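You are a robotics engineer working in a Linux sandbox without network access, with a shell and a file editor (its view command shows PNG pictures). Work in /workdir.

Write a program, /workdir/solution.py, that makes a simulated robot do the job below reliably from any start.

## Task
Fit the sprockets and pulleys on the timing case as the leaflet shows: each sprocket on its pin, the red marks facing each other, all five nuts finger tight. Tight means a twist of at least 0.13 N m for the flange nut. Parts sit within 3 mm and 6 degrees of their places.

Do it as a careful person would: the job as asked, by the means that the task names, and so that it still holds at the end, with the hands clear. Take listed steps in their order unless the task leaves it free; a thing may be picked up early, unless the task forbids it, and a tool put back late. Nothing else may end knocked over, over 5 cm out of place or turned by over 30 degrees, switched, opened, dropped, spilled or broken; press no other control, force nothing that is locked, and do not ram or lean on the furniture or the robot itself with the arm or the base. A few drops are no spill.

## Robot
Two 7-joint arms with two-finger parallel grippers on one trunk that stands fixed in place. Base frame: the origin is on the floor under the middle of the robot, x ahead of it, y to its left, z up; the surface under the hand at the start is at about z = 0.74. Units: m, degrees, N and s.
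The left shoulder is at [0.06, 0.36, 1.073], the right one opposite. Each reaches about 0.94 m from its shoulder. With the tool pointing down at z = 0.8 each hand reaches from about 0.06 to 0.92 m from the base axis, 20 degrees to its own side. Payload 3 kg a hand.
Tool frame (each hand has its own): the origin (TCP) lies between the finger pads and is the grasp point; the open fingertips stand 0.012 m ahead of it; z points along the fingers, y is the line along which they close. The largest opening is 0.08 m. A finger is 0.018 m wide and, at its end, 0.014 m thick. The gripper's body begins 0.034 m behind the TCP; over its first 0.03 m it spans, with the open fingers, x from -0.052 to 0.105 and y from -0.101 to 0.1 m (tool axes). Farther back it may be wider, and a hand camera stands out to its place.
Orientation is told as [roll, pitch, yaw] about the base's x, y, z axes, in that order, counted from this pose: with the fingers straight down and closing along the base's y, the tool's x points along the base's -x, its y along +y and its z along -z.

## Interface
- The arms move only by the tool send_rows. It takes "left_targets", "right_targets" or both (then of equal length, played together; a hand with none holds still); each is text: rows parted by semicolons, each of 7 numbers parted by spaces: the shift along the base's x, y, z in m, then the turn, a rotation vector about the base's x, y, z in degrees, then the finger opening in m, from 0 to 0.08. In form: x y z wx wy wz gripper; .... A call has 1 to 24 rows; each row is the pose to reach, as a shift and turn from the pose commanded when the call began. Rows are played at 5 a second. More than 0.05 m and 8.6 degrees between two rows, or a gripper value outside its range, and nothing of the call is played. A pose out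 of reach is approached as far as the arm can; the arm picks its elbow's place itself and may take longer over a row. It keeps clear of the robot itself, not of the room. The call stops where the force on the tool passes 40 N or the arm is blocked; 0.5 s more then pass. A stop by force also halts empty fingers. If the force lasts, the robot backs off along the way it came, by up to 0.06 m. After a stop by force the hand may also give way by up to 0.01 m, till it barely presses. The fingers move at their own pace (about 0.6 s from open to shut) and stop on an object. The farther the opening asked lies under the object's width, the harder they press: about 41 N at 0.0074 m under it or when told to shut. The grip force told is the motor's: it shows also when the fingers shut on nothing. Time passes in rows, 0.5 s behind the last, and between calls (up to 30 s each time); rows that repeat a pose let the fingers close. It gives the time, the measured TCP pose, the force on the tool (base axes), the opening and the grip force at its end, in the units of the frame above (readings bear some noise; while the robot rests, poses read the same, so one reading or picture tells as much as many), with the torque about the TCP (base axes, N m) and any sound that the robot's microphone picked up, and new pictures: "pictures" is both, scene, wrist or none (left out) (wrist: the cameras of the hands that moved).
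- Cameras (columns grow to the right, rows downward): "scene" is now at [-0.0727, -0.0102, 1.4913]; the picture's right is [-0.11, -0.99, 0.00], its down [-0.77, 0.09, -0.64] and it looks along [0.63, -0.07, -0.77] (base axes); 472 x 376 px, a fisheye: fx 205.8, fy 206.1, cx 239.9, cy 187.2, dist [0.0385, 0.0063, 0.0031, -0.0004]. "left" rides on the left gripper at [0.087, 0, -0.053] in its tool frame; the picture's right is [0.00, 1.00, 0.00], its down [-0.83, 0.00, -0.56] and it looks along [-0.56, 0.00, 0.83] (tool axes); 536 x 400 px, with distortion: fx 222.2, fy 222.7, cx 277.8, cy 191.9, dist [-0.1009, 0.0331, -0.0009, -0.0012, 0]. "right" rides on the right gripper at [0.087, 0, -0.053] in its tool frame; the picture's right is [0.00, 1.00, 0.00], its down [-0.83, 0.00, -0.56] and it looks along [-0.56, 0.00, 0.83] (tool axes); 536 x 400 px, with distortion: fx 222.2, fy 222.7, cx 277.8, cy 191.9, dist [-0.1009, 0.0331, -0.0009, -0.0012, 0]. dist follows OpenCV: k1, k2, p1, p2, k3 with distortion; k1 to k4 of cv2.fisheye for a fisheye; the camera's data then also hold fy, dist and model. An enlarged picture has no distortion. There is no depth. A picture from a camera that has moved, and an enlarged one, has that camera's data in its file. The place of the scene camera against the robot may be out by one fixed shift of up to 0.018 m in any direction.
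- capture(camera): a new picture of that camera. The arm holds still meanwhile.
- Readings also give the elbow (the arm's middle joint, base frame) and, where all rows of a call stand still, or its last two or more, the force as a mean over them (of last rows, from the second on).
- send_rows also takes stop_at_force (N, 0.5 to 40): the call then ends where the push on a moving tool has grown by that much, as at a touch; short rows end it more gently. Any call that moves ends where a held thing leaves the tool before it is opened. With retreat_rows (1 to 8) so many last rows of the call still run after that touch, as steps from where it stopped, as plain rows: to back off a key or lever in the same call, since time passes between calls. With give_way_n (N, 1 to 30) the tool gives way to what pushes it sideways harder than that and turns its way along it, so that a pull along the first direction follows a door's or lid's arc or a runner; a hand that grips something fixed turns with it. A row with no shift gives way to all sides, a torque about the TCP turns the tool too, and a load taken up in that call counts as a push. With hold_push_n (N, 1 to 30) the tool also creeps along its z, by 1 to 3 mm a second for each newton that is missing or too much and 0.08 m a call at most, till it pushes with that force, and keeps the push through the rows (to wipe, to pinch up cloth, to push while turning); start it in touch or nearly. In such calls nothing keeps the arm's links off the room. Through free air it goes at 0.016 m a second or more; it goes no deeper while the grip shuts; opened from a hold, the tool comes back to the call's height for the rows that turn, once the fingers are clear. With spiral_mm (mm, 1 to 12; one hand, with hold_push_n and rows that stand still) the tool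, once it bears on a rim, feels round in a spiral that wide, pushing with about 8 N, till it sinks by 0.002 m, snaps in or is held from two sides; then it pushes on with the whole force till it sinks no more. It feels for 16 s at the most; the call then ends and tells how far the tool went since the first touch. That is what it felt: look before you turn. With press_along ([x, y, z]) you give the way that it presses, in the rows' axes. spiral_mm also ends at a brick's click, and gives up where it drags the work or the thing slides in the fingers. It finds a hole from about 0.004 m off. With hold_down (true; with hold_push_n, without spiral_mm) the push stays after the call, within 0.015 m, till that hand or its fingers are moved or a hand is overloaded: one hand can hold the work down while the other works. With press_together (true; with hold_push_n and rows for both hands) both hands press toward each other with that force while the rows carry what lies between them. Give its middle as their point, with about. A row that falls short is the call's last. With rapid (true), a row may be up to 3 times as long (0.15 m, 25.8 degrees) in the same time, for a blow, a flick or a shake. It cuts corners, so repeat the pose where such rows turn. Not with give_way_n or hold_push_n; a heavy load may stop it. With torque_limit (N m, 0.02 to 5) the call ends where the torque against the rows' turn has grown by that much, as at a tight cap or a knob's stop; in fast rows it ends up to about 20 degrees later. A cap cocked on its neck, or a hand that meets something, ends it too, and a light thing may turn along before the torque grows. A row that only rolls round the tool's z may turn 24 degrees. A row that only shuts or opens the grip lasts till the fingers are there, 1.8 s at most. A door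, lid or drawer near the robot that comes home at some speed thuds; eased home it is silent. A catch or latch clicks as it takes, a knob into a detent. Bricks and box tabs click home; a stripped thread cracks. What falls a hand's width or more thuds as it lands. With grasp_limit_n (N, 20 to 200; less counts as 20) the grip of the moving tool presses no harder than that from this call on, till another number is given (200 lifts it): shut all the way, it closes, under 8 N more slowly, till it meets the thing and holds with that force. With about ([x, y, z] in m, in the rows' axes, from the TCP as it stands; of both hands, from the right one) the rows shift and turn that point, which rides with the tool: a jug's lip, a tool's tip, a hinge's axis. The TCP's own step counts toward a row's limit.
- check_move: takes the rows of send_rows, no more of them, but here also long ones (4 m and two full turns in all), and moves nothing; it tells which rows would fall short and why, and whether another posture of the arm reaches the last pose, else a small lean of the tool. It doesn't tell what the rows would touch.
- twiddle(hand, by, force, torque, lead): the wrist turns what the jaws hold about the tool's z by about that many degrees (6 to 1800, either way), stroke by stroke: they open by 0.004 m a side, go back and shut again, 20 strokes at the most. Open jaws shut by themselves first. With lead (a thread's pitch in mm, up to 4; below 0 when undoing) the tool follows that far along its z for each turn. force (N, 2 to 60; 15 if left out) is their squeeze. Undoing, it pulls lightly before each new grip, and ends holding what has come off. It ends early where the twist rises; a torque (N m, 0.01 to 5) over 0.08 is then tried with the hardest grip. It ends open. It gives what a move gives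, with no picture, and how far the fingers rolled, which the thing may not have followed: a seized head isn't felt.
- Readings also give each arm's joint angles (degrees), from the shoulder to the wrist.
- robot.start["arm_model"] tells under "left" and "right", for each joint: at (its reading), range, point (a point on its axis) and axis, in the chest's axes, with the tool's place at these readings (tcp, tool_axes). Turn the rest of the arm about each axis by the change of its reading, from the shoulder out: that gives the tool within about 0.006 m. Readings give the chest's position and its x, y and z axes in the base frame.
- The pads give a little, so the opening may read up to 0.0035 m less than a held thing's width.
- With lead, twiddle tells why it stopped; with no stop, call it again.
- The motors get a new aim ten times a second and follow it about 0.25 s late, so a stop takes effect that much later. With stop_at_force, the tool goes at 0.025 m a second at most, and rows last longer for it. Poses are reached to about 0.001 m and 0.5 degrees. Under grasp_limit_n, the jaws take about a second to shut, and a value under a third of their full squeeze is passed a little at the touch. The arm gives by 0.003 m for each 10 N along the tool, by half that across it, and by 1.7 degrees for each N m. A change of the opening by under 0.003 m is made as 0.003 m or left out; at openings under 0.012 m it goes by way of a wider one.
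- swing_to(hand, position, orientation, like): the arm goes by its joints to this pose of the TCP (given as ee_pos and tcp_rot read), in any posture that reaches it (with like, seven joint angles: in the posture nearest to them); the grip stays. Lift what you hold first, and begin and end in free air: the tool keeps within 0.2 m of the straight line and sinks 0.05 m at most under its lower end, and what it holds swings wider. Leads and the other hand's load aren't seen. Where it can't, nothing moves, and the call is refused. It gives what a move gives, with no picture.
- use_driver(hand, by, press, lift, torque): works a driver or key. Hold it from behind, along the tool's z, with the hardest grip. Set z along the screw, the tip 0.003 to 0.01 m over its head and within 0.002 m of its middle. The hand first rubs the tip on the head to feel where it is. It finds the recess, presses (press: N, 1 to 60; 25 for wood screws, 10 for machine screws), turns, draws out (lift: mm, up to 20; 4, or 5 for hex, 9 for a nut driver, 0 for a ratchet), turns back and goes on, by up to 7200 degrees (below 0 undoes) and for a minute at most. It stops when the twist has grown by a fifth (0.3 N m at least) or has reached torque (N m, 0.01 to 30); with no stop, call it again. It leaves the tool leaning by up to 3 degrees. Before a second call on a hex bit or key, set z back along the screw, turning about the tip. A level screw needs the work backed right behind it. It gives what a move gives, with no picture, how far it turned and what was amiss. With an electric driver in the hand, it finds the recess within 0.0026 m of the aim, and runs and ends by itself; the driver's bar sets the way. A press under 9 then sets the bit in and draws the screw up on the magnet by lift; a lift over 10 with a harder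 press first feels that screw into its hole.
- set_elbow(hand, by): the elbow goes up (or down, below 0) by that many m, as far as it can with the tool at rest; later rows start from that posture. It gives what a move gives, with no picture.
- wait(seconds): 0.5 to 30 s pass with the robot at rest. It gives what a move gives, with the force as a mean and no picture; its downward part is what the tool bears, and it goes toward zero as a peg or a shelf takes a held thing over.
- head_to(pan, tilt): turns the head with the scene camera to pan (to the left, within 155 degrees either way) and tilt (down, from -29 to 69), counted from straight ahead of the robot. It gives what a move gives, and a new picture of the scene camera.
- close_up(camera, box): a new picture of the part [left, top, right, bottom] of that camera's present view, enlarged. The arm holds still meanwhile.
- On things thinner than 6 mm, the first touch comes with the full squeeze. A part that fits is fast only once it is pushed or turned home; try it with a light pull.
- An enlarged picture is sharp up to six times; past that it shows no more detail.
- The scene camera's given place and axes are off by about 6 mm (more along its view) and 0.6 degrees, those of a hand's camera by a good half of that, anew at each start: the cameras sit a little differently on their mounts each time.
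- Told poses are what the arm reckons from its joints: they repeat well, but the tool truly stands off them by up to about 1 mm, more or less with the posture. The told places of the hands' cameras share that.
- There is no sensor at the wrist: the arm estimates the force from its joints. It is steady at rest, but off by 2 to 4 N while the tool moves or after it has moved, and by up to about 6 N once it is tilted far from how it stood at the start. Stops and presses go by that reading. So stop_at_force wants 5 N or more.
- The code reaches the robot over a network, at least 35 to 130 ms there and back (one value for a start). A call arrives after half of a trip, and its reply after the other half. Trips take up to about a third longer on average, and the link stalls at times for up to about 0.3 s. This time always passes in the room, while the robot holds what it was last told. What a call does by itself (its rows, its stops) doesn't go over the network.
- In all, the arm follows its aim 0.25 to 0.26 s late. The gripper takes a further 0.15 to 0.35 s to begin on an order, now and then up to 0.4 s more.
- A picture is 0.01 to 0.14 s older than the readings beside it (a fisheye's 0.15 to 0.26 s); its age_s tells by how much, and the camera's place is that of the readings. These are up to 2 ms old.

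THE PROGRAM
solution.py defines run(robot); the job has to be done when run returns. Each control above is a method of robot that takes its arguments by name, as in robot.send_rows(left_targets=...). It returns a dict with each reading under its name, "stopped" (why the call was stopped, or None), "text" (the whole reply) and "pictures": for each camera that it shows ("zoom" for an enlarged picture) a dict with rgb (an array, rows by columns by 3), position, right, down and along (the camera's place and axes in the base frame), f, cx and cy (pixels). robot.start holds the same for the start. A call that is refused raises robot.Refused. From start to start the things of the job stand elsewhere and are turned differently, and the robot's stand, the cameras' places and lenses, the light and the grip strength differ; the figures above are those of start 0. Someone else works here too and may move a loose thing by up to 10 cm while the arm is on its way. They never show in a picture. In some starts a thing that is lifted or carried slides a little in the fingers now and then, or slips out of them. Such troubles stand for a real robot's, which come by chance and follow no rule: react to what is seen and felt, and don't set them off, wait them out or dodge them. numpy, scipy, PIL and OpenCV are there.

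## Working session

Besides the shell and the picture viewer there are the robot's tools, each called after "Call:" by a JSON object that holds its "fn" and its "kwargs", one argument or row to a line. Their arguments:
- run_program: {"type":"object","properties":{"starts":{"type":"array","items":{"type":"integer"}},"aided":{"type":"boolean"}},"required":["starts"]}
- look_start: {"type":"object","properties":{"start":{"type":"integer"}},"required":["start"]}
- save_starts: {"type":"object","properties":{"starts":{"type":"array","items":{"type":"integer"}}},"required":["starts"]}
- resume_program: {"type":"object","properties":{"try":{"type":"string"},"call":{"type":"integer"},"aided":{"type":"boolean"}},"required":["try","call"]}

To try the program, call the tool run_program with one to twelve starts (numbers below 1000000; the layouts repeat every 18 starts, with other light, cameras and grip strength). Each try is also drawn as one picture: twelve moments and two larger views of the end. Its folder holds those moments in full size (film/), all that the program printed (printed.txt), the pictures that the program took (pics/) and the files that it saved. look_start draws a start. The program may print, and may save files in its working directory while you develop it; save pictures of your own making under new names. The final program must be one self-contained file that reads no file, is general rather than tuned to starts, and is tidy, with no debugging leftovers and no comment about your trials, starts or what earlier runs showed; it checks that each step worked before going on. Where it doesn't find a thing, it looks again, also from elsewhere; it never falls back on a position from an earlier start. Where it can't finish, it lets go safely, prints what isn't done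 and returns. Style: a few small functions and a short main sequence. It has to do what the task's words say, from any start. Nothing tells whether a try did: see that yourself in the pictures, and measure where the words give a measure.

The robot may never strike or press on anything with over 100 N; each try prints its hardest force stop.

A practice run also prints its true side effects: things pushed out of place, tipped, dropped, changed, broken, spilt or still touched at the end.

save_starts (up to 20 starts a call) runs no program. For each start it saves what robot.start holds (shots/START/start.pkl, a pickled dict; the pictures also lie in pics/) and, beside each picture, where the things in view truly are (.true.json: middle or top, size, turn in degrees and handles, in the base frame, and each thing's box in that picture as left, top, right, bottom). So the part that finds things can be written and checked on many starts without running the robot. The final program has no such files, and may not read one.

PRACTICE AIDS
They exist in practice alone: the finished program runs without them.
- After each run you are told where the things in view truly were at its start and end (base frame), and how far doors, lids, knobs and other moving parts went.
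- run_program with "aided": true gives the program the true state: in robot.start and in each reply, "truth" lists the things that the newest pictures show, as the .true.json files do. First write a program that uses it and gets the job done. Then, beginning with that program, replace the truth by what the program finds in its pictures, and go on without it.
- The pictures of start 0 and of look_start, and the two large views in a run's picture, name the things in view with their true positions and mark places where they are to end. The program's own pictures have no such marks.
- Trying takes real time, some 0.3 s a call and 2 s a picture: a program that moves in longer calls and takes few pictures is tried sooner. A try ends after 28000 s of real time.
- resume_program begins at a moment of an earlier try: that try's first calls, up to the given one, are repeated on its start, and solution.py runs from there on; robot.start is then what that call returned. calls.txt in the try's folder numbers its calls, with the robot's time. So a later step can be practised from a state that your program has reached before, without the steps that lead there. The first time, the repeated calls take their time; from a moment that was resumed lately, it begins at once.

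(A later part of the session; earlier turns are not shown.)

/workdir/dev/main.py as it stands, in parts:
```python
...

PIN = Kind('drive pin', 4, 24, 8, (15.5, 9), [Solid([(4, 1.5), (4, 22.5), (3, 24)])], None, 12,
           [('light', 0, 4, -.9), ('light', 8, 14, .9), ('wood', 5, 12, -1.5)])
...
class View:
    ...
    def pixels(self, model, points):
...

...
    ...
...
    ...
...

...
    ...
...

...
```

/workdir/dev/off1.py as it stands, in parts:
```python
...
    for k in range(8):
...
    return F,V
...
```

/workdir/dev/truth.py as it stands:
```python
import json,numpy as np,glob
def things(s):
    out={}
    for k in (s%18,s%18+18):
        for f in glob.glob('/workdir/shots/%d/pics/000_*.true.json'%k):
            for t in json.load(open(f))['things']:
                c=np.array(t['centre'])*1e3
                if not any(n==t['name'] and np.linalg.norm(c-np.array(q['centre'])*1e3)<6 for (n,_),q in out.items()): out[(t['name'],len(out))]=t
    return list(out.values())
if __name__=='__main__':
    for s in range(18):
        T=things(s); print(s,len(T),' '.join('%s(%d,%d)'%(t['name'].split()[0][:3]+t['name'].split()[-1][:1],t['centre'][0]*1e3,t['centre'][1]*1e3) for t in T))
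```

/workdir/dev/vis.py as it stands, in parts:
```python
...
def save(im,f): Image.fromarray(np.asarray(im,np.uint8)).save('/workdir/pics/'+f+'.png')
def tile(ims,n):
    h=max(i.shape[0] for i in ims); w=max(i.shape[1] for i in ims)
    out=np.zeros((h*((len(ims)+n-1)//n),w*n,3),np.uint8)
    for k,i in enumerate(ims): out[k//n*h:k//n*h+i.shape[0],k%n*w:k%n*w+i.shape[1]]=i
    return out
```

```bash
        """Where points show, for a model whose frame is given in the camera's."""
        rays = apply(model, points) @ self.lens.T
        return rays[:, :2] / np.maximum(rays[:, 2:], 1)

    def trace(self, solids, model):
        """A model's edge points within the picture, their pixels and their normals there."""
        points, tangents = outline(solids, np.linalg.inv(model)[:3, 3])
        at = self.pixels(model, points)
        along = self.pixels(model, points + 0.01 * tangents) - at
        normals = along[:, ::-1] * (-1, 1) / (np.linalg.norm(along, axis=1, keepdims=True) + 1e-12)
        shown = np.all((at > 3) & (at < np.subtract(self.image.shape[1::-1], 4)), axis=1)
        return points[shown], at[shown], normals[shown]

    def agreement(self, at, normals):
        """How well edges at these pixels (the last axis but one) match the picture's."""
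        at = np.clip(np.round(at).astype(int), 0, np.subtract(self.image.shape[1::-1], 1))
        return (self.edges[at[..., 1], at[..., 0]] * (normals[:, 0] - 1j * normals[:, 1]) ** 2).real.sum(-1)

    def match(self, solids, model, window, search):
        """Pair a model's edge points with the picture's edges, shifting it by up to search mm first."""
        points, at, normals = self.trace(solids, model)
        if len(points) < 10:
            return points, at, normals, np.zeros(len(points))
        if search:
            span = int(search * self.lens[0, 0] / np.linalg.norm(apply(model, points.mean(0))))
            shifts = np.array(list(product(range(-span, span + 1, 2), repeat=2)))
            at = at + shifts[self.agreement(at + shifts[:, None], normals).argmax()]
        steps = np.arange(-window, window + 0.01, 0.25)
        across = np.float32(at[:, None] + normals[:, None] * steps[:, None])
        x, y = (cv2.remap(part.astype(np.float32), across[..., 0], across[..., 1], cv2.INTER_CUBIC)
                for part in (self.slope.real, self.slope.imag))
        nx, ny = normals.T[..., None, None]
        step = np.linalg.norm(x * nx + y * ny, axis=2) - np.linalg.norm(x * ny - y * nx, axis=2)
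        crest = np.zeros_like(step)
        crest[:, 1:-1] = np.maximum(step[:, 1:-1], 0) * (step[:, 1:-1] >= np.maximum(step[:, 2:], step[:, :-2]))
        best = (np.sqrt(crest) * np.exp(-(steps / window) ** 2)).argmax(1)
        strength = crest[np.arange(len(best)), best]
        return points, at + normals * steps[best, None], normals, (strength > 2.5) * np.sqrt(strength / (strength + 8))

    def from_above(self, z):
        """The picture as a map of the plane at height z, and which cells of it are seen."""
        model = np.linalg.inv(self.camera) @ np.c_[[0, CELL, 0, 0], [CELL, 0, 0, 0], [MAP_X[0], MAP_Y[0], z, 1]]
        image, seen = (cv2.warpPerspective(layer, self.lens @ model[:3], (len(MAP_Y), len(MAP_X)),
                                           flags=cv2.INTER_LINEAR | cv2.WARP_INVERSE_MAP, borderMode=edge)
                       for layer, edge in ((self.image, cv2.BORDER_REPLICATE),
                                           (np.ones_like(self.image[..., 0]), cv2.BORDER_CONSTANT)))
        return image, seen > 0.99

    def layers(self, z):
        """Maps of edges and of colours, the colours counted from the table's."""
        image, seen = self.from_above(z)
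        red, blue, light = cv2.split(tint(image) - self.hand.table_tint)
        field = edge_field(gradient(image, 0.7))
        layers = dict(
            seen=np.float32(1), round=field, edge=np.abs(field), light=light, pale=light + 2 * red,
            gold=ramp(blue, -.3, -.5) * ramp(red, .6, .5), blue=ramp(blue, .18, .35), orange=ramp(red, .38, .55),
            wood=ramp(red, .18, .25), table=ramp(red, .14, .08) * ramp(abs(blue), .16, .1) * ramp(light, -1.1, -.8),
            grey=ramp(red, .02, .08) * ramp(red, .3, .22) * ramp(blue, -.03, .02) * ramp(blue, .25, .18))
        return {name: layer * seen for name, layer in layers.items()}


def align(views, solids, place, guess, doubt, search=0):
    """Adjust guess until the solids' edges lie on those in the views.

    place(values, view) gives the model's frame in the camera's; doubt tells how far off each value
    may be (0: not at all). Returns the values and the share of the edges that were found.
    """
    guess, doubt = np.array(guess, float), np.array(doubt, float)
    values, free = guess.copy(), doubt > 0

    def misfit(trial):
        values[free] = trial
        gaps = [((view.pixels(place(values, view), points) - found) * normals).sum(1) * weight
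                for view, (points, found, normals, weight) in zip(views, pairs)]
        return np.concatenate(gaps + [0.5 * (values - guess)[free] / doubt[free]])

    for window, shift in ((6, search), (5, search / 3), (3, 0), (2, 0), (1.5, 0)):
        pairs = [view.match(solids, place(values, view), window, shift) for view in views]
        result = least_squares(misfit, values[free], loss='cauchy', f_scale=window / 4, max_nfev=15)
        values[free] = result.x
    found = np.concatenate([weight for *_, weight in pairs]) > 0
    return values, found.sum() / max(len(found), 20)


def recognise(view, kind, place, guess, doubt, search):
    """Align a part whose fourth value, its turn about its own axis, is not known yet."""
    if kind.key is None:
        return align([view], kind.solids, place, guess, doubt, search)
    plain = [s for s in kind.solids if s is not kind.solids[kind.key]]
    values, _ = align([view], plain, place, guess, np.multiply(doubt, (1, 1, 1, 0, 1)), search)
    trials = [values + (0, 0, 0, turn, 0) for turn in range(-180, 180, 3)]
    best = max(trials, key=lambda v: view.agreement(*view.trace([kind.solids[kind.key]], place(v, view))[1:]))
    return align([view], kind.solids, place, best, doubt)


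def standing(pose, view):
    return np.linalg.inv(view.camera) @ frame(pose)


def in_hand(grasp, view):
    return np.linalg.inv(grasp_frame(grasp) @ view.hand.mount)


# A grasp is the hand's pose against a part: [ahead, aside, up] in the hand's heading, then its turn and tilt.

def holding(pose, grasp):
    """The pose of a hand that has this grasp of a part at pose."""
    return chain(pose + np.array([0, 0, 0, grasp[3], 0]), np.r_[grasp[:3], 0, grasp[4]])


def grasp_frame(grasp):
    return tool_frame(holding(np.zeros(5), grasp))


def finger_grasp(tips, tilt, offset):
    """The grasp with the lowest corner of the fingers tips over the underside, and well on the part's axis."""
    sin, cos = np.sin(np.radians(tilt)), np.cos(np.radians(tilt))
    inset = min(9, 1 + 2 * cos / (abs(sin) + 1e-9))
    return np.array([12 * sin - np.sign(tilt) * (9 * cos - inset) + offset, 0, tips + 12 * cos + 9 * abs(sin), 0, tilt])


# ------------------------------------------------------------------ the hands

def hand_boxes(opening):
    """The hand as boxes in the tool's frame, for y > 0: least and greatest x, y and z. Fingers first."""
    y = opening / 2
    return np.array([(-9, 9, y, y + 14.5, -5, 12), (-9.5, 9.5, y + 2, y + 21, -13, -5),
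                     (-10.5, 10.5, y + 6, y + 27, -34, -13), (-26, 26, 0, 103, -130, -34),
                     (-52, -26, 0, 19, -82, -44), (78, 98, 0, 20, -66, -48), (26, 112, 0, 20, -95, -64),
                     (-75, 50, 0, 75, -280, -112)], float)


def clearance(pose, opening, obstacles):
    """The least distance, up to 20 mm, from a hand at pose to the obstacles' points."""
    near = obstacles[np.hypot(*(obstacles[:, :2] - pose[:2]).T) < 140 + 4 * abs(pose[4])]
    points, boxes = apply(np.linalg.inv(tool_frame(pose)), near)[:, None], hand_boxes(opening)
    points[..., 1] = abs(points[..., 1])
    gaps = np.maximum(np.maximum(boxes[:, ::2] - points, points - boxes[:, 1::2]), 0)
    return np.sqrt((gaps ** 2).sum(2).min(initial=400))


def lowest_point(pose):
    """The height of the lowest corner of the hand, leaving out the fingers."""
    corners = [(x, 0, box[5]) for box in hand_boxes(0)[3:] for x in box[:2]]
    return apply(tool_frame(pose), corners)[:, 2].min()


class Hand:
    """One arm with its gripper and camera."""

    def __init__(self, robot, side):
        self.robot, self.side = robot, side
        model, self.picture = robot.start['arm_model'][side], robot.start['pictures'][side]
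        self.shoulder = 1000 * np.add(robot.start['chest position'], model['point'][0])
        self.wrist_sense = np.sign(model['axis'][6][2])
        self.wrist_range = np.sort(self.wrist_sense * np.array(model['range'][6]))
        self.read(robot.start)
        self.aim, self.jaws = self.tool, 80
        camera = rigid(camera_axes(self.picture), 1000 * np.array(self.picture['position']))
        self.mount = self.told_mount = np.linalg.inv(self.tool) @ camera
        self.table_tint = self.case = None

    def read(self, reply):
        position, angles = 1000 * np.array(reply[self.side + '_ee_pos']), reply[self.side + '_tcp_rot']
        self.tool = rigid(Rotation.from_euler('xyz', angles, degrees=True).as_matrix(), position) @ FINGERS_DOWN
        wound = self.bearing(position) + self.wrist_sense * reply[self.side + '_joint angles'][6]
        self.pose = np.r_[position, wound + wrap(angles[2] - wound), angles[1]]
        self.opening = 1000 * reply[self.side + '_opening']
        return reply['stopped']

    def bearing(self, position):
        return np.degrees(np.arctan2(position[1] - self.shoulder[1], position[0] - self.shoulder[0]))

    def slack(self, pose):
        """How far inside the arm's reach a pose is; below 0 where the arm or the wrist can't take it."""
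        x, y, z = apply(np.linalg.inv(tool_frame(pose)), self.shoulder)
        least, most = self.wrist_range + self.bearing(pose)
        return 714 - np.hypot(z + 207, np.hypot(x, y) - 88) if least + 20 < pose[3] < most - 20 else -1

    def play(self, poses, **options):
        """Send the hand through these poses. Returns why it stopped early, if it did."""
        frames = [tool_frame(pose) for pose in poses]
        rows = [np.r_[(f[:3, 3] - self.aim[:3, 3]) / 1000,
                      Rotation.from_matrix(f[:3, :3] @ self.aim[:3, :3].T).as_rotvec(degrees=True), self.jaws / 1000]
                for f in frames]
        text = '; '.join(' '.join(f'{value:.5f}' for value in row) for row in rows)
        stopped = self.read(self.robot.send_rows(**{self.side + '_targets': text}, **options))
        lost_track = stopped or np.linalg.norm(self.pose[:3] - poses[-1][:3]) > 4 or 'hold_push_n' in options
        self.aim = self.tool if lost_track else frames[-1]
        return stopped

    def move(self, goal, stride=40, rest=0, **options):
        """Go straight to goal and rest there for some rows. Returns why it stopped early, if it did."""
        way = goal - self.pose
        count = int(max(np.linalg.norm(way[:3]) / stride, np.hypot(*way[3:]) / 7.5)) + 1
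        poses = [*np.linspace(self.pose, goal, count + 1)[1:]] + [goal] * rest
        for first in range(0, len(poses), 22):
            stopped = self.play(poses[first:first + 22], **options)
            if stopped:
                return stopped
        return None

    def go(self, goal, **options):
        """A move through free air, which has to arrive."""
        stopped = self.move(goal, **options)
        if stopped or np.linalg.norm(self.pose[:3] - goal[:3]) > 5:
            raise Trouble(f'the {self.side} hand did not arrive: {stopped or "out of reach"}')

    def settle(self, goal):
        """Go to goal, and trim away what the hand stays off it."""
        for _ in range(3):
            self.go(goal, rest=3)
            error = self.pose - goal
            self.aim = rigid(self.aim[:3, :3], (self.aim[:3, 3] + self.pose[:3]) / 2)
            if abs(error[3:]).max() > 0.6:
                self.aim[:3, :3] = self.tool[:3, :3]
            elif np.hypot(*error[:2]) < 0.5:
                break

    def set_jaws(self, opening):
        self.jaws, frame_now = opening, self.aim
        row = f'0 0 0 0 0 0 {opening / 1000:.4f}'
        self.read(self.robot.send_rows(**{self.side + '_targets': f'{row}; {row}'}))
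        self.aim = frame_now

    def look(self, point=None, radius=0):
        """A picture of what lies within radius of point; without one, of all that the fingers leave free."""
        box = np.array([114, 0, 442, 245])
        if point is not None:
            x, y, z = apply(np.linalg.inv(self.tool @ self.mount), point)
            scale = self.picture['f'] / max(z, 30)
            shrink = 1 + self.picture['dist'][0] * min((x * x + y * y) / z ** 2, 1)
            size = np.array(self.picture['rgb'].shape[1::-1])
            half = np.minimum(np.array([1.34, 1]) * max(radius * scale, 40), size / 2)
            middle = (self.picture['cx'], self.picture['cy']) + np.array([x, y]) * scale * shrink
            middle = np.clip(middle, half, size - half)
            box = np.r_[middle - half, middle + half]
        reply = self.robot.close_up(camera=self.side, box=[int(edge) for edge in box])
        self.read(reply)
        return View(self, reply['pictures']['zoom'])


# ------------------------------------------------------------------ what stands on the table

def find_case(views):
    """The case's rough pose, from the rings of its five hubs."""
    fields = [view.layers(TABLE + HUB)['round'] for view in views]
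    rings = {s.hub: np.max([ring_mean(field, s.hub - 1, s.hub + .3) for field in fields], 0) for s in STUDS}
    anchors = peaks(rings[FAR.hub], 0.1)[:12]
    rings = {hub: cv2.dilate(ring, np.ones((7, 7), np.uint8)) for hub, ring in rings.items()}

    def score(pose):
        cells = map_cells(apply(frame(pose), [(s.x, s.y, 0) for s in STUDS]))
        cells = np.clip(cells, 0, (len(MAP_Y) - 1, len(MAP_X) - 1))
        return np.mean([rings[s.hub][row, column] for s, (column, row) in zip(STUDS, cells)])

    poses = [chain([*xy, TABLE, yaw], (-FAR.x, -FAR.y, 0, 0, 0)) for _, xy in anchors for yaw in range(-180, 180)]
    best = max(poses, key=score, default=None)
    return best if best is not None and score(best) > 0.6 else None


def regions(mask, least_area):
    """The convex outlines of a map's larger patches."""
    mask = cv2.morphologyEx(np.uint8(mask), cv2.MORPH_CLOSE, np.ones((5, 5), np.uint8))
    outlines = [hull(map_points(c)) for c in cv2.findContours(mask, cv2.RETR_EXTERNAL, cv2.CHAIN_APPROX_SIMPLE)[0]]
    return [polygon for polygon in outlines if cv2.contourArea(polygon) > least_area]


def column_points(x, y, radius, top):
    rings = [circle(x, y, r, top) for r in np.arange(radius, 0, -8)]
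    return np.vstack(rings + [circle(x, y, radius, top - 8)])


class Bench:
    """What is known of the case, the loose parts and the other things on the table."""

    def __init__(self):
        self.case, self.fitted, self.loose, self.misses = None, [], [], []
        self.tall, self.wood, self.walls = [], np.zeros((0, 3)), np.zeros((0, 3))

    @property
    def rim(self):
        return hull(apply(frame(self.case), np.vstack([circle(s.x, s.y, s.rim, 0) for s in STUDS])))

    def floor(self, point):
        return self.case[2] + PLATE * (depth_in(self.rim, point) > 0)

    def columns(self, without=None):
        """All round things, as (x, y, radius, top)."""
        fixed = [(s.x, s.y, radius, top) for s in STUDS for radius, top in ((s.hub, HUB), (7, s.shank), (5, s.tip))]
        fixed += [(x, y, radius, top) for x, y in BOLTS for radius, top in ((13, 7), (9, 14))]
        columns = []
        for x, y, radius, top in fixed:
            x, y, top = apply(frame(self.case), (x, y, top))
            columns.append((x, y, radius, top))
        for kind, pose in [Part(s.kind, chain(self.case, s.pose)) for s in self.fitted] + self.loose:
            if without is None or np.hypot(*(pose - without.pose)[:2]) > 1e-6 or kind is not without.kind:
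                tiers = ((52, 21.5), (23, 30)) if kind is CAM else ((kind.radius, kind.height),)
                columns += [(*pose[:2], radius, pose[2] + top) for radius, top in tiers]
        return columns

    def obstacles(self, without=None):
        """Points on everything that the hand must not touch, apart from the part without and its rest."""
        rim, wood = self.rim, self.wood
        if without is not None and without.kind.tips[0] < 0:
            wood = wood[np.hypot(*(wood[:, :2] - without.pose[:2]).T) > 65]
        plate = [(x, y, self.case[2] + PLATE) for x, y in product(*map(np.arange, rim.min(0), rim.max(0), (12, 12)))
                 if depth_in(rim, (x, y)) > 0]
        edge = border(rim, 3)
        return np.vstack([self.walls, wood, plate, np.c_[edge, np.full(len(edge), self.case[2] + RIM)]]
                         + [column_points(*column) for column in self.columns(without)])

    def map_furniture(self, views):
        """Find the leaflet and other tall things, which are pale, and the low wooden rests."""
        maps = [view.layers(self.case[2]) for view in views]
        seen = np.any([m['seen'] > 0 for m in maps], 0)
        pale, wood = (np.min([np.where(m['seen'] > 0, m[name], 9) for m in maps], 0) * seen for name in ('pale', 'wood'))
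        cv2.fillConvexPoly(pale, map_cells(self.rim), 0)
        cv2.polylines(pale, [map_cells(self.rim)], True, 0, 40)
        self.tall = [polygon for polygon in regions(pale > 0.35, 16000) if np.ptp(polygon[:, 1]) > 125]
        walls = [np.zeros((0, 3))]
        for polygon, height in product(self.tall, range(0, TALL + 1, 11)):
            lean = LEAFLET_LEAN * (np.ptp(polygon[:, 1]) > 300)
            edge = border(polygon, 8)
            walls.append(np.c_[edge + (lean * height, 0), np.full(len(edge), self.case[2] + height)])
        self.walls = np.vstack(walls)
        edges = [border(polygon, 3) for polygon in regions(wood > 0.5, 1500) if cv2.contourArea(polygon) < 16000]
        edge = np.vstack(edges + [np.zeros((0, 2))])
        self.wood = np.c_[edge, np.full(len(edge), self.case[2] + 16)]

    def sightings(self, view, kind):
        """(score, point, eye) wherever a view shows something like this kind of part."""
        z, eye, reach = self.case[2] + kind.level, view.camera[:3, 3], max(kind.radius + 3, 10)
        layers = view.layers(z)
        cv2.fillConvexPoly(layers['table'], map_cells(self.rim), 1)
        score = sum(weight * ring_mean(layers[name], inner, outer) for name, inner, outer, weight in kind.look)
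        score *= ramp(ring_mean(layers['table'], reach + 2, reach + 16), .05, .25)
        score *= ramp(ring_mean(layers['seen'], 0, reach), .85, 1)
        for value, xy in peaks(score, 0.45):
            point = np.r_[xy, z]
            point += (eye - point) * (self.floor(point) - self.case[2]) / (eye[2] - z)
            misses = sum(k is kind and np.hypot(*(pose[:2] - point[:2])) < 12 for k, pose in self.misses)
            yield value - 0.25 * misses, point, eye

    def explained(self, point, eye):
        """Whether the line of sight to a point meets something that is known already."""
        x, y, radius, top = np.transpose(self.columns())
        sight = point + np.linspace(-0.03, 0.25, 60)[:, None, None] * (eye - point)
        met = (np.hypot(sight[..., 0] - x, sight[..., 1] - y) < radius + 1) & (sight[..., 2] < top)
        return met.any() or any(depth_in(polygon, point) > -3 for polygon in self.tall)

    def find_parts(self, views):
        """Take the best sightings of each kind, as many as are still to be fitted; large parts first."""
        self.loose = []
        for kind in KINDS:
            wanted = sum(seat.kind is kind and seat not in self.fitted for seat in SEATS)
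            sightings = [s for view in views for s in self.sightings(view, kind)] if wanted else []
            for _, point, eye in sorted(sightings, key=lambda s: -s[0]):
                apart = all(np.hypot(*(point - p.pose[:3])[:2]) > p.kind.radius + kind.radius - 4 + 8 * (p.kind is kind)
                            for p in self.loose)
                if wanted and apart and not self.explained(point, eye):
                    self.loose.append(Part(kind, np.r_[point[:2], self.heights(kind, point)[0], 0, 0]))
                    wanted -= 1

    def heights(self, kind, point):
        """The heights at which a loose part may lie there, the likelier first."""
        floor = self.floor(point)
        return [floor + REST, floor] if kind.tips[0] < 0 and floor == self.case[2] else [floor]

    def free_spot(self, part):
        """A clear place on the table that both arms reach with ease."""
        obstacles = self.obstacles(part)
        spots = [np.array([x, y, self.case[2], 0, 0]) for x, y in product(range(390, 560, 15), range(-210, 211, 15))]
        return max(spots, key=lambda spot: min(np.hypot(*(obstacles[:, :2] - spot[:2]).T).min(), 95)
                   - 0.03 * abs(spot[1]) - 0.03 * abs(spot[0] - 470))


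# ------------------------------------------------------------------ choosing a grasp

# take and put are the hand's yaws; seat is None where the part only goes to a better place on the table.
Plan = namedtuple('Plan', 'hand grasp opening take put seat')
TURNS = np.arange(-540, 541, 10)


def merits(hand, pose, grasp, opening, obstacles, floor):
    """How good each of the TURNS of a grasp is for a part at pose."""
    values = np.full(len(TURNS), -np.inf)
    for i, turn in enumerate(TURNS):
        at = holding(pose, grasp + (0, 0, 0, turn, 0))
        slack = hand.slack(at)
        if slack > 0 and lowest_point(at) > floor + 3:
            room = clearance(at, opening, obstacles)
            if room > 0.7:
                values[i] = 2 * min(room, 5) + room / 10 + min(slack, 25) / 5 - abs(at[3] - hand.bearing(at)) / 50
    return values


def best_plan(bench, hands, part, goal, seat, grasps):
    """The best way to take a part with one of the grasps, and to put it at goal; None if there is none."""
    kind, obstacles, best, best_merit = part.kind, bench.obstacles(part), None, -np.inf
    for hand, (grasp, spare) in product(hands, grasps):
        take = merits(hand, part.pose, grasp, kind.grip + spare, obstacles, bench.case[2])
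        if take.max() == -np.inf:
            continue
        put = merits(hand, goal, grasp, kind.grip + 5, obstacles, bench.case[2])
        swing = abs(goal[3] + TURNS - part.pose[3] - TURNS[:, None])
        merit = take[:, None] + put - swing / 200 + spare / 2 - abs(grasp[4]) / 8
        if kind is NUT:
            merit += 3 * (TURNS[:, None] % 60 == 0)
        elif seat and kind is PIN:
            merit[:, TURNS % 360 != 0] = -np.inf
        elif seat and kind.key:
            merit[(TURNS - TURNS[:, None]) % 360 != 0] = -np.inf
        i, j = np.unravel_index(merit.argmax(), merit.shape)
        if merit[i, j] > best_merit:
            best_merit = merit[i, j]
            best = Plan(hand, grasp + (0, 0, 0, TURNS[i], 0), kind.grip + spare, part.pose,
                        np.r_[goal[:3], goal[3] + TURNS[j] - TURNS[i], 0], seat)
    return best


def make_plan(bench, hands, part, seat):
    """Straight to the seat with an upright hand if that can be done, else to a free spot first."""
    kind = part.kind
    spares = (5,) if kind is GUIDE else (9, 4)
    upright = [(finger_grasp(kind.tips[0], 0, 0), spare) for spare in spares]
    plan = best_plan(bench, hands, part, chain(bench.case, seat.pose), seat, upright)
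    others = [(finger_grasp(tips, tilt, offset), spare) for tips, spare in product(kind.tips, spares)
              for tilt, offset in ((0, 0), (0, 4), (0, -4), (-12, 0), (-22, 0), (-32, 0), (22, 0), (35, 0), (46, 0))]
    return plan or best_plan(bench, hands, part, bench.free_spot(part), None, others)


# ------------------------------------------------------------------ the work

class Fitter:
    """The two hands at the bench."""

    def __init__(self, robot):
        self.robot, self.bench, self.surveys = robot, Bench(), 0
        self.hands = [Hand(robot, side) for side in ('left', 'right')]

    def travel(self, hand, goal, rest=0):
        """Rise, and go to a pose over the table; round the front of the tall things if they are in the way."""
        if hand.pose[2] < TRAVEL - 5:
            hand.go(at_height(hand.pose, TRAVEL), stride=25)
        walls, start = self.bench.walls, hand.pose
        room = [clearance(pose, 80, walls) for pose in np.linspace(start, goal, 30)]
        if min(room) < min(room[0], room[-1], 12) - 1:
            front = min(walls[:, 0].min() - 150, 600)
            for pose in (start, goal):
                hand.go(np.r_[min(pose[0], front), pose[1:]])
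        hand.go(goal, rest=rest)

    def park(self, hand):
        goal = np.array([350, hand.shoulder[1] * 1.5, OVERVIEW, 0, 0])
        if np.linalg.norm(hand.pose[:3] - goal[:3]) > 10:
            self.travel(hand, goal)

    def use(self, hand):
        """Get the other hand out of this one's way."""
        for other in self.hands:
            if other is not hand:
                self.park(other)
        return hand

    def overview(self):
        """Pictures of the whole table, from somewhat different places each time."""
        shift_x, shift_y = ((0, 0), (35, 50), (-40, -50))[self.surveys % 3]
        self.surveys, views = self.surveys + 1, []
        for hand in sorted(self.hands, key=lambda h: h.pose[2]):
            own, side = [], np.sign(self.use(hand).shoulder[1])
            for x, y, tilt in ((490, 145, 15), (690, 145, 0), (690, 445, 0), (490, 445, 15)):
                self.travel(hand, np.array([x + shift_x, side * y + shift_y, OVERVIEW, 0, tilt]), rest=1)
                own.append(hand.look())
            maps = [view.from_above(TABLE) for view in own]
            hand.table_tint = np.median(np.vstack([tint(image)[seen & (abs(MAP_Y) < 500)] for image, seen in maps]), 0)
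            views += own
        return views

    def survey(self, views=None):
        views = views or self.overview()
        self.bench.map_furniture(views)
        self.bench.find_parts(views)

    def calibrate(self, hand):
        """Measure, from several sides of the studs, where the case is and how the camera sits on the hand."""
        def mount(values):
            return hand.told_mount @ rigid(Rotation.from_rotvec(values[8:], degrees=True).as_matrix(), values[5:8])

        def place(values, view):
            return np.linalg.inv(view.tool @ mount(values)) @ frame(values[:5])

        views, side = [], np.sign(self.use(hand).shoulder[1])
        for x, height, turn, tilt in ((-50, 200, 0, 20), (-50, 135, 85, 0), (-70, 200, 40, -20), (-70, 135, 0, -20),
                                      (-50, 200, -45, 0), (-50, 135, -95, 0)):
            pose = chain(self.bench.case, (x, -60, height, 0, tilt))
            pose[3] = hand.bearing(pose) + side * turn
            self.travel(hand, pose, rest=3)
            views.append(hand.look())
        values, share = align(views, CASE, place, np.r_[self.bench.case, np.zeros(6)],
                              (5, 5, 2, 1, 0, 3, 3, 3, .4, .4, .4), search=12)
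        if share < 0.4:
            raise Trouble(f'the {hand.side} camera does not make out the studs')
        hand.mount, hand.case = mount(values), values[:5]

    def prepare(self):
        """Find the case, calibrate both cameras on it and find the parts."""
        for hand in self.hands:
            hand.go(at_height(hand.pose, OVERVIEW))
        while self.bench.case is None:
            if self.surveys == 3:
                raise Trouble('the timing case is not to be seen')
            views = self.overview()
            self.bench.case = find_case(views)
        self.bench.map_furniture(views)
        for hand in self.hands[::-1]:
            self.calibrate(hand)
        self.bench.case = np.mean([hand.case for hand in self.hands], 0)
        self.survey(views)

    def examine(self, hand, part):
        """The exact pose of a loose part under the hand, or None if it isn't there."""
        kind = part.kind
        view = hand.look(part.pose[:3] + (0, 0, kind.height / 2), kind.radius + 20)
        guesses = [at_height(part.pose, z + hand.case[2] - self.bench.case[2]) for z in self.bench.heights(kind, part.pose)]
        pose, share = max((recognise(view, kind, standing, guess, (9, 9, 0.3, 5, 0), 7 if kind is PIN else 14)
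                           for guess in guesses), key=lambda fit: fit[1])
        return Part(kind, pose) if share > 0.45 else None

    def choose(self, seat):
        """Go to a loose part for this seat, and look at it until the plan for it stands."""
        bench, goal = self.bench, chain(self.bench.case, seat.pose)
        parts = sorted((p for p in bench.loose if p.kind is seat.kind), key=lambda p: np.hypot(*(p.pose - goal)[:2]))
        part, plan = next(((p, plan) for p in parts for plan in [make_plan(bench, self.hands, p, seat)] if plan), (None, None))
        if plan is None:
            bench.misses += parts
            raise Trouble('none can be reached' if parts else 'none is to be seen')
        for _ in range(3):
            hand = self.use(plan.hand)
            hand.jaws = plan.opening
            self.travel(hand, at_height(holding(part.pose, plan.grasp), TRAVEL - 12), rest=3)
            found = self.examine(hand, part)
            if found is None:
                bench.misses.append(part)
                raise Trouble('it is not where it was seen')
            bench.loose = [found if p is part else p for p in bench.loose]
            part, plan = found, make_plan(bench, self.hands, found, seat)
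            if plan is None:
                raise Trouble('it cannot be gripped where it is')
            if plan.hand is hand:
                return part, plan
        raise Trouble('neither hand suits')

    def pick(self, part, plan):
        """Take the part up. Returns the grasp that came about."""
        hand, kind, goal = plan.hand, part.kind, holding(part.pose, plan.grasp)
        hand.jaws = plan.opening
        self.travel(hand, at_height(goal, hand.pose[2]))
        hand.settle(at_height(goal, goal[2] + kind.height - min(kind.tips) + 5))
        hand.move(goal, stride=5, rest=2, stop_at_force=10)
        if hand.pose[2] > goal[2] + 2.5:
            raise Trouble('the fingers met something on the way down')
        hand.set_jaws(0)
        if not -4 < hand.opening - kind.grip < 2.5:
            hand.set_jaws(plan.opening)
            raise Trouble('the fingers did not get hold of it')
        grasp = plan.grasp + (0, 0, hand.pose[2] - goal[2], 0, 0)
        self.bench.loose = [p for p in self.bench.loose if p is not part]
        hand.go(at_height(goal, TRAVEL), stride=20)
        return grasp

    def held(self, hand, kind, grasp):
        """How the part sits in the fingers now."""
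        if hand.opening < kind.grip - 4:
            raise Trouble('it slipped out of the fingers')
        middle = apply(hand.tool @ np.linalg.inv(grasp_frame(grasp)), (0, 0, kind.height / 2))
        view = hand.look(middle, kind.radius + 14)
        seen, share = align([view], kind.solids, in_hand, grasp, (1, .3, 1, 3 * (kind.key is not None), 1), search=5)
        return seen if share > 0.3 else grasp

    def insert(self, hand, seat, pose, grasp):
        """Lower the part until it is home; a nut, until it sits on the end of the thread."""
        goal = holding(pose, grasp)
        entry = goal[2] + seat.entry - seat.pose[2]
        home = entry - 1.7 if seat.kind is NUT else goal[2] + max(0, 12 - grasp[2]) * (seat.kind is WASHER)
        hand.settle(at_height(goal, entry + 4))
        for attempt in range(4):
            hand.move(at_height(goal, home - 1.5), stride=5, rest=1, stop_at_force=8 if seat.kind is NUT else 14)
            if hand.pose[2] < home + 1.2:
                return
            if hand.pose[2] > entry - 3:
                hand.play([hand.pose] * 2, hold_push_n=8, spiral_mm=4)
                goal[:2] = hand.pose[:2]
            elif attempt:
                for turn in (5, -5, 10, -10):
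                    hand.move(at_height(goal, hand.pose[2]) + (0, 0, 0, turn, 0), rest=2, hold_push_n=6)
        raise Trouble('it does not go home')

    def tighten(self, hand):
        for _ in range(4):
            stopped = hand.read(self.robot.twiddle(hand=hand.side, by=1080, lead=PITCH, torque=TWIST))
            hand.aim, hand.jaws = hand.tool, hand.opening
            if stopped:
                return
        raise Trouble('it does not come tight')

    def seated(self, hand, seat):
        """Whether the picture shows the part at its place."""
        pose = chain(hand.case, seat.pose)
        view = hand.look(pose[:3] + (0, 0, seat.kind.height / 2), seat.kind.radius + 14)
        seen, share = recognise(view, seat.kind, standing, pose, (.2, .2, 3, 5, 0), 0)
        turned = seat.kind in (CAM, CRANK) and abs(wrap(seen[3] - pose[3])) > 4
        return share > 0.35 and abs(seen[2] - pose[2]) < 2 and not turned

    def release(self, hand, kind):
        hand.set_jaws(min(80, kind.grip + 6))
        hand.go(at_height(hand.pose, TRAVEL - 12), stride=20, rest=2)

    def carry(self, seat):
        """Move one part for this seat: onto it, or to where it is easier to take. True if it is on."""
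        part, plan = self.choose(seat)
        hand, kind, pose = plan.hand, seat.kind, plan.put
        grasp = self.pick(part, plan)
        if plan.seat:
            pose = np.r_[chain(hand.case, seat.pose)[:3], pose[3:]]
        self.travel(hand, at_height(holding(pose, grasp), TRAVEL), rest=2)
        grasp = self.held(hand, kind, grasp)
        grasp[4] = plan.grasp[4]
        if plan.seat is None:
            goal = holding(pose, grasp)
            hand.go(at_height(goal, goal[2] + 10))
            hand.move(at_height(goal, goal[2] - 2), stride=3, stop_at_force=6)
            self.release(hand, kind)
            self.bench.loose.append(Part(kind, pose))
            return False
        self.insert(hand, seat, pose, grasp)
        if kind is NUT:
            self.tighten(hand)
        self.release(hand, kind)
        if not self.seated(hand, seat):
            raise Trouble('it is not at its place')
        return True

    def fit(self, seat):
        for _ in range(6):
            try:
                if self.carry(seat):
                    self.bench.fitted.append(seat)
                    return
            except Trouble as trouble:
                print(f'{seat.kind.name} for the {seat.where} stud: {trouble}')
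                raise
        raise Trouble('too many attempts')


def run(robot):
    fitter = Fitter(robot)
    try:
        fitter.prepare()
        for seat in SEATS:
            fitter.fit(seat)
    except Trouble as trouble:
        print('Stopped:', trouble)
    for hand in fitter.hands:
        fitter.park(hand)
E
cat > hooks.py <<'E'


# ================= development hooks
import pickle as _pk, time as _tm, traceback as _tb
np.set_printoptions(precision=2, suppress=True, linewidth=220)
_LOG = open('log.txt', 'w'); _S = dict(n=0, clock=0, calls=0, t0=_tm.time())
def log(*a): print('%7.1f %5.0f c%-4d' % (_S['clock'], _tm.time() - _S['t0'], _S['calls']), *a, file=_LOG, flush=True)
class _Proxy:
    def __init__(s, r): s.__dict__['_r'] = r
    def __getattr__(s, k):
        v = getattr(s._r, k)
        if k in ('start', 'Refused'): return v
        def f(**kw):
            r = v(**kw); _S['calls'] += 1; _S['clock'] = r.get('clock', _S['clock'])
            side = kw.get('hand') or kw.get('camera') or ('left' if 'left_targets' in kw else 'right')
            if k != 'close_up' and side + '_ee_pos' in r:
                o = {a: b for a, b in kw.items() if 'targets' not in a}
                extra = [l for l in r['text'].split('\n') if l.strip() and not l.startswith(('clock', 'left_', 'right_', 'chest', 'head pan'))]
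                log('    ', k[:4], side[0], len(kw.get(side + '_targets', '').split(';')), np.array(r[side + '_ee_pos']) * 1e3, r[side + '_tcp_rot'], 'F', r[side + '_force'], 'g%.1f' % (r[side + '_opening'] * 1e3), o or '', ('STOP ' + r['stopped']) if r['stopped'] else '', extra if (k != 'send_rows' or o or len(extra) > 1) else '')
            return r
        return f
_vi = View.__init__
def _view_init(s, hand, picture):
    _vi(s, hand, picture); s.n = _S['n']; _S['n'] += 1
    _pk.dump(dict(picture=picture, side=hand.side, pose=hand.pose, told=hand.told_mount, mount=hand.mount, case=hand.case, opening=hand.opening), open('v%03d.pkl' % s.n, 'wb'))
View.__init__ = _view_init
_al = align
def align(views, solids, place, guess, doubt, search=0):
    v, share = _al(views, solids, place, guess, doubt, search)
    log('  align v%03d' % views[0].n, place.__name__, len(solids), v, 'd', (v - np.array(guess, float))[:5], 'share %.2f' % share)
    if len(views) == 1:
        w = views[0]; im = cv2.resize(w.image.astype('u1'), None, fx=2, fy=2, interpolation=cv2.INTER_CUBIC)
        for u in w.trace(solids, place(v, w))[1]: cv2.circle(im, (int(u[0] * 2 + 1), int(u[1] * 2 + 1)), 1, (255, 0, 255), -1)
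        cv2.imwrite('o%03d.jpg' % w.n, im[::-1, ::-1, ::-1])
    return v, share
def _wrap(cls, name, show):
    f = getattr(cls, name)
    def g(s, *a, **k):
        try: r = f(s, *a, **k)
        except Trouble as t: log('TROUBLE in', name, t); raise
        log(name.upper(), show(s, a, r)); return r
    setattr(cls, name, g)
_wrap(Bench, 'find_parts', lambda s, a, r: ' '.join('%s(%.0f,%.0f)' % (p.kind.name[:5], *p.pose[:2]) for p in s.loose) + ' tall ' + str([(p.min(0).round(), p.max(0).round()) for p in s.tall]))
_wrap(Fitter, 'choose', lambda s, a, r: '%s->%s %s %s grasp %s open %s put %s direct %s' % (a[0].kind.name, a[0].where, r[0].pose, r[1].hand.side, r[1].grasp, r[1].opening, r[1].put, r[1].seat is not None))
_wrap(Fitter, 'carry', lambda s, a, r: '%s->%s %s' % (a[0].kind.name, a[0].where, r))
_run = run
def run(robot):
    try: (globals().get('experiment') or _run)(_Proxy(robot))
    except Exception: log(_tb.format_exc()); print(_tb.format_exc()[-600:])
    log('END')
E
cat > build.sh <<'E'
#!/bin/bash
cd /workdir/dev; cat main.py hooks.py "$@" > ../solution.py; python3 -m pyflakes main.py 2>/dev/null; python3 -m py_compile ../solution.py
E
chmod +x build.sh
cat > off1.py <<'E'
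import sys,time,pickle; from main import *
from truth import things
np.set_printoptions(precision=1,suppress=True,linewidth=220)
class R: pass
def setup(s):
    r=R(); r.start=pickle.load(open('../shots/%d/start.pkl'%s,'rb')); F=Fitter(r); V=[]
    for k in range(8):
        p=pickle.load(open('../runs/011_start%d/s%d.pkl'%(s,k),'rb')); h=F.hands[k//4]; h.pose=np.r_[p['tcp']*1e3,0,0]; V.append(View(h,p))
    for h,own in zip(F.hands,(V[:4],V[4:])):
        maps=[v.from_above(TABLE) for v in own]
        h.table_tint=np.median(np.vstack([tint(image)[seen & (abs(MAP_Y) < 500)] for image, seen in maps]), 0)
    return F,V
if __name__=='__main__':
  for s in map(int,sys.argv[1:]):
    t0=time.time(); F,V=setup(s); F.bench.case=find_case(V); t1=time.time(); F.survey(V); t2=time.time(); T=things(s)
    err=[min(np.hypot(*(np.array(t['centre'][:2])*1e3-p.pose[:2])) for t in T if t['name']==p.kind.name) for p in F.bench.loose]
    print(s,F.bench.case,len(err),np.array(err),'tall',[(p.min(0),p.max(0)) for p in F.bench.tall],'t %.1f %.1f'%(t1-t0,t2-t1))
    out=[]
    for seat in SEATS:
        goal=chain(F.bench.case,seat.pose); parts=sorted((p for p in F.bench.loose if p.kind is seat.kind),key=lambda p:np.hypot(*(p.pose-goal)[:2]))
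        if not parts: out.append('none'); continue
        pl=make_plan(F.bench,F.hands,parts[0],seat)
        out.append(seat.kind.name[:5]+':'+('FAIL' if pl is None else '%s%s%d/%d'%(pl.hand.side[0],'' if pl.seat else '*t%d,'%pl.grasp[4],holding(parts[0].pose,pl.grasp)[3],holding(pl.put,pl.grasp)[3])))
        F.bench.loose=[p for p in F.bench.loose if p is not parts[0]]; F.bench.fitted.append(seat)
    print('   ',' '.join(out),'t %.1f'%(time.time()-t2))
E
python3 off1.py 0 1 2 3 4 5 6 7 8 9 10 11
```

```text
0 [710.5  13.5 740.   -1.    0. ] 15 [  4.5   5.3   1.3   0.6   2.4   2.1   3.5   1.2   4.    3.6   2.5   3.3   3.1   1.  406. ] tall [(array([ 897.5, -297.5], dtype=float32), array([1008.8,  113.8], dtype=float32))] t 2.6 13.8
    drive:l-10/-1 drive:r60/179 cam s:l-200/-21 cam s:l-20/-21 sproc:l*t0,-50/-40 sproc:l*t0,0/-40 crank:r60/-31 belt :FAIL tensi:r-30/29 idler:r10/19 flang:r0/29 flang:r0/29 flang:r0/9 flang:r0/19 flang:r0/19 t 3.1
1 [615.5  61.  740.   -1.    0. ] 15 [  6.    8.    2.    5.9   2.9   5.6   6.1   3.9   4.8   6.4   5.8   3.2   4.2 309.   10.1] tall [(array([ 828.8, -656.2], dtype=float32), array([1005. , -511.2], dtype=float32)), (array([ 790. , -191.2], dtype=float32), array([1008.8,  162.5], dtype=float32))] t 2.6 14.1
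    drive:l-20/-1 drive:FAIL cam s:l0/-181 cam s:l-20/-21 sproc:l*t0,-30/-40 sproc:l*t0,0/-40 crank:r60/-31 belt :r-10/19 tensi:l-50/-41 idler:r0/19 flang:r-40/29 flang:r60/39 flang:r60/19 flang:r0/29 flang:r0/19 t 3.9
2 [611.8 114.7 740.   -1.    0. ] 15 [  2.5   2.5   1.9   2.8   0.5   2.    1.3   1.3   2.    3.1   1.3   0.8   3.2 498.9 267.3] tall [(array([ 832.5, -603.8], dtype=float32), array([1002.5, -470. ], dtype=float32)), (array([ 773.8, -158.8], dtype=float32), array([1008.8,  248.8], dtype=float32))] t 2.5 14.6
    drive:l30/-1 drive:l50/-181 cam s:l0/-181 cam s:l-20/-21 sproc:l*t0,-40/-50 sproc:l*t0,10/-50 crank:r130/39 belt :r0/19 tensi:r10/39 idler:r-10/29 flang:l0/-21 flang:r60/49 flang:r*t-22,60/40 flang:r0/39 flang:r0/29 t 4.0
3 [611.8 212.8 740.    1.    0. ] 15 [  3.7   3.    3.    2.6   6.    2.2   0.9   3.2   7.4   6.8   5.8   5.    4.1 205.6   6. ] tall [(array([880. , -12.5], dtype=float32), array([1008.8,  366.2], dtype=float32)), (array([768.8, -61.2], dtype=float32), array([906.2, 363.8], dtype=float32))] t 2.5 14.2
    drive:l*t-22,-50/-50 drive:FAIL cam s:l20/-159 cam s:l0/1 sproc:l*t0,50/-50 sproc:l*t0,10/-50 crank:r50/-39 belt :r10/31 tensi:r50/41 idler:l-30/-29 flang:l0/-9 flang:r60/51 flang:r0/31 flang:l-60/-29 flang:r0/31 t 5.2
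4 [659.3  61.  740.   -1.    0. ] 15 [3.  2.8 0.6 1.1 2.2 3.4 3.2 2.1 1.5 2.  2.6 3.5 1.1 7.2 4. ] tall [(array([ 828.8, -242.5], dtype=float32), array([1008.8,  170. ], dtype=float32))] t 2.6 15.1
    drive:l0/-1 drive:l0/-181 cam s:l-200/-21 cam s:l-20/-21 sproc:l*t0,-50/-40 sproc:l*t0,0/-40 crank:r60/-31 belt :r0/19 tensi:r30/29 idler:r-10/19 flang:r*t-22,30/40 flang:r0/39 flang:r0/19 flang:r0/29 flang:r0/19 t 3.4
5 [606.8  64.  740.    1.    0. ] 15 [  2.9   3.4   3.3   3.3   3.    3.5   3.7   4.9   3.5   4.9   4.    1.3   6.7 358.8 496.4] tall [(array([ 831.2, -661.2], dtype=float32), array([1008.8, -518.8], dtype=float32)), (array([ 771.2, -183.8], dtype=float32), array([1008.8,  231.2], dtype=float32))] t 2.8 14.2
    drive:FAIL drive:FAIL cam s:r200/21 cam s:l0/1 sproc:l*t0,40/-40 sproc:l*t0,0/-40 crank:r20/-69 belt :r0/21 tensi:r-10/31 idler:r-10/21 flang:r60/41 flang:r*t-22,60/50 flang:r0/21 flang:r0/31 flang:r0/21 t 5.0
6 [656.8  63.8 740.    0.    0. ] 15 [  3.6   3.    1.8   2.9   3.9   4.    4.8   4.3   6.2   5.5   7.4   5.3   1.4 427.2   4.9] tall [(array([ 840. , -248.8], dtype=float32), array([1008.8,  170. ], dtype=float32))] t 2.5 13.4
    drive:l-30/0 drive:l40/-180 cam s:l0/-180 cam s:l-30/-30 sproc:l*t0,-50/-50 sproc:l*t0,0/-40 crank:r90/0 belt :r50/20 tensi:r10/30 idler:r-20/20 flang:r0/30 flang:r30/40 flang:r-10/20 flang:r60/30 flang:r0/20 t 3.2
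7 [610.5 112.5 740.    0.    0. ] 15 [  1.3   1.8   1.5   1.8   0.9   2.1   1.2   1.    2.    1.8   3.2   3.8   1.2 406.3 244.7] tall [(array([ 833.8, -603.8], dtype=float32), array([1001.2, -462.5], dtype=float32)), (array([ 776.2, -190. ], dtype=float32), array([1008.8,  216.2], dtype=float32))] t 2.4 13.9
    drive:l30/0 drive:FAIL cam s:l0/-180 cam s:l-30/-30 sproc:l*t0,-50/-40 sproc:l*t0,0/-40 crank:r90/0 belt :r10/20 tensi:r0/40 idler:r70/30 flang:r60/40 flang:r0/40 flang:r0/20 flang:l-60/-40 flang:r0/30 t 4.4
8 [604.2  60.  740.    0.    0. ] 15 [  6.6   6.6   3.4   2.7   5.    7.    5.9   3.3   5.3   4.5   5.5   3.7   6.4 250.6 378.4] tall [(array([ 793.8, -246.2], dtype=float32), array([1008.8,  166.2], dtype=float32))] t 2.4 13.3
    drive:FAIL drive:FAIL cam s:l0/-180 cam s:l-30/-30 sproc:l*t0,20/-40 sproc:l*t0,-10/-40 crank:r20/-70 belt :r0/20 tensi:r-10/30 idler:r20/20 flang:l-60/-30 flang:r0/40 flang:r0/20 flang:r0/30 flang:r0/20 t 3.9
9 [608.  158.5 740.   -1.    0. ] 15 [  5.6   5.5   1.6   7.5   2.3   6.5   6.7   2.7   8.2   5.9   7.6   7.8   3.7 330.3 491.7] tall [(array([ 781.2, -122.5], dtype=float32), array([1008.8,  283.8], dtype=float32))] t 2.5 13.6
    drive:FAIL drive:FAIL cam s:l0/-181 cam s:l-20/-21 sproc:l*t0,-50/-30 sproc:l*t0,0/-30 crank:r40/-51 belt :r10/29 tensi:r-30/39 idler:r0/29 flang:l-60/-21 flang:l-60/-21 flang:r60/29 flang:l-60/-31 flang:r*t-32,0/40 t 6.6
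10 [661.8 159.7 740.   -1.    0. ] 15 [ 4.2  4.4  4.1  4.5  4.9  3.8  4.7  3.7  1.6  2.3  2.5  2.5  6.  11.9 11.7] tall [(array([ 835. , -127.5], dtype=float32), array([1008.8,  275. ], dtype=float32))] t 2.4 13.6
    drive:l0/-1 drive:l0/-181 cam s:l0/-181 cam s:l-20/-21 sproc:l*t0,-30/-40 sproc:l*t0,10/-40 crank:r60/-31 belt :r10/29 tensi:r-10/39 idler:r40/29 flang:FAIL flang:l0/-21 flang:r0/29 flang:r60/39 flang:l-60/-31 t 4.1
11 [606.8 169.  740.    1.    0. ] 15 [  7.9  14.6   1.6   7.4   2.8   7.3   9.3   1.1  13.    3.    4.    3.6   9.8 262.4   6.6] tall [(array([ 785. , -137.5], dtype=float32), array([1008.8,  280. ], dtype=float32))] t 2.5 15.0
    drive:l0/1 drive:FAIL cam s:l20/-159 cam s:l-20/-19 sproc:l*t0,-30/-50 sproc:l*t0,10/-50 crank:r30/-59 belt :r10/31 tensi:r40/41 idler:r10/31 flang:l-40/-19 flang:r60/51 flang:r0/31 flang:FAIL flang:r0/31 t 3.9
```

```bash
cd /workdir/dev && cat > off2.py <<'E'
from off1 import *
from vis import save,tile
ims=[]
for s in map(int,sys.argv[1:]):
    F,V=setup(s); b=F.bench; b.case=find_case(V); F.survey(V); T=things(s); b.loose=[p for p in b.loose if p.kind is not PIN]
    S=sorted([(*x,v) for v in V for x in b.sightings(v,PIN) if not b.explained(*x[1:])],key=lambda x:-x[0])[:14]
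    tr=np.array([t['centre'][:2] for t in T if t['name']=='drive pin'])*1e3
    for k in range(14):
        im=np.zeros((130,130,3),'u1')
        if k<len(S):
            sc,p,e,v=S[k]; u=v.pixels(np.linalg.inv(v.camera),p[None])[0]
            im=cv2.resize(cv2.getRectSubPix(v.image.astype('u1'),(52,52),tuple(map(float,u))),(130,130),interpolation=cv2.INTER_CUBIC)[::-1,::-1].copy()
            ok=np.hypot(*(tr-p[:2]).T).min()<15
            cv2.putText(im,'%.2f %d,%d'%(sc,p[0],p[1]),(2,12),0,.42,(0,255,255) if ok else (255,0,0),1)
        ims.append(im)
save(tile(ims,14),'t')
E
python3 off2.py 0 1 2 3 5 6 7 8 9 11
```

```text
(no output)
```

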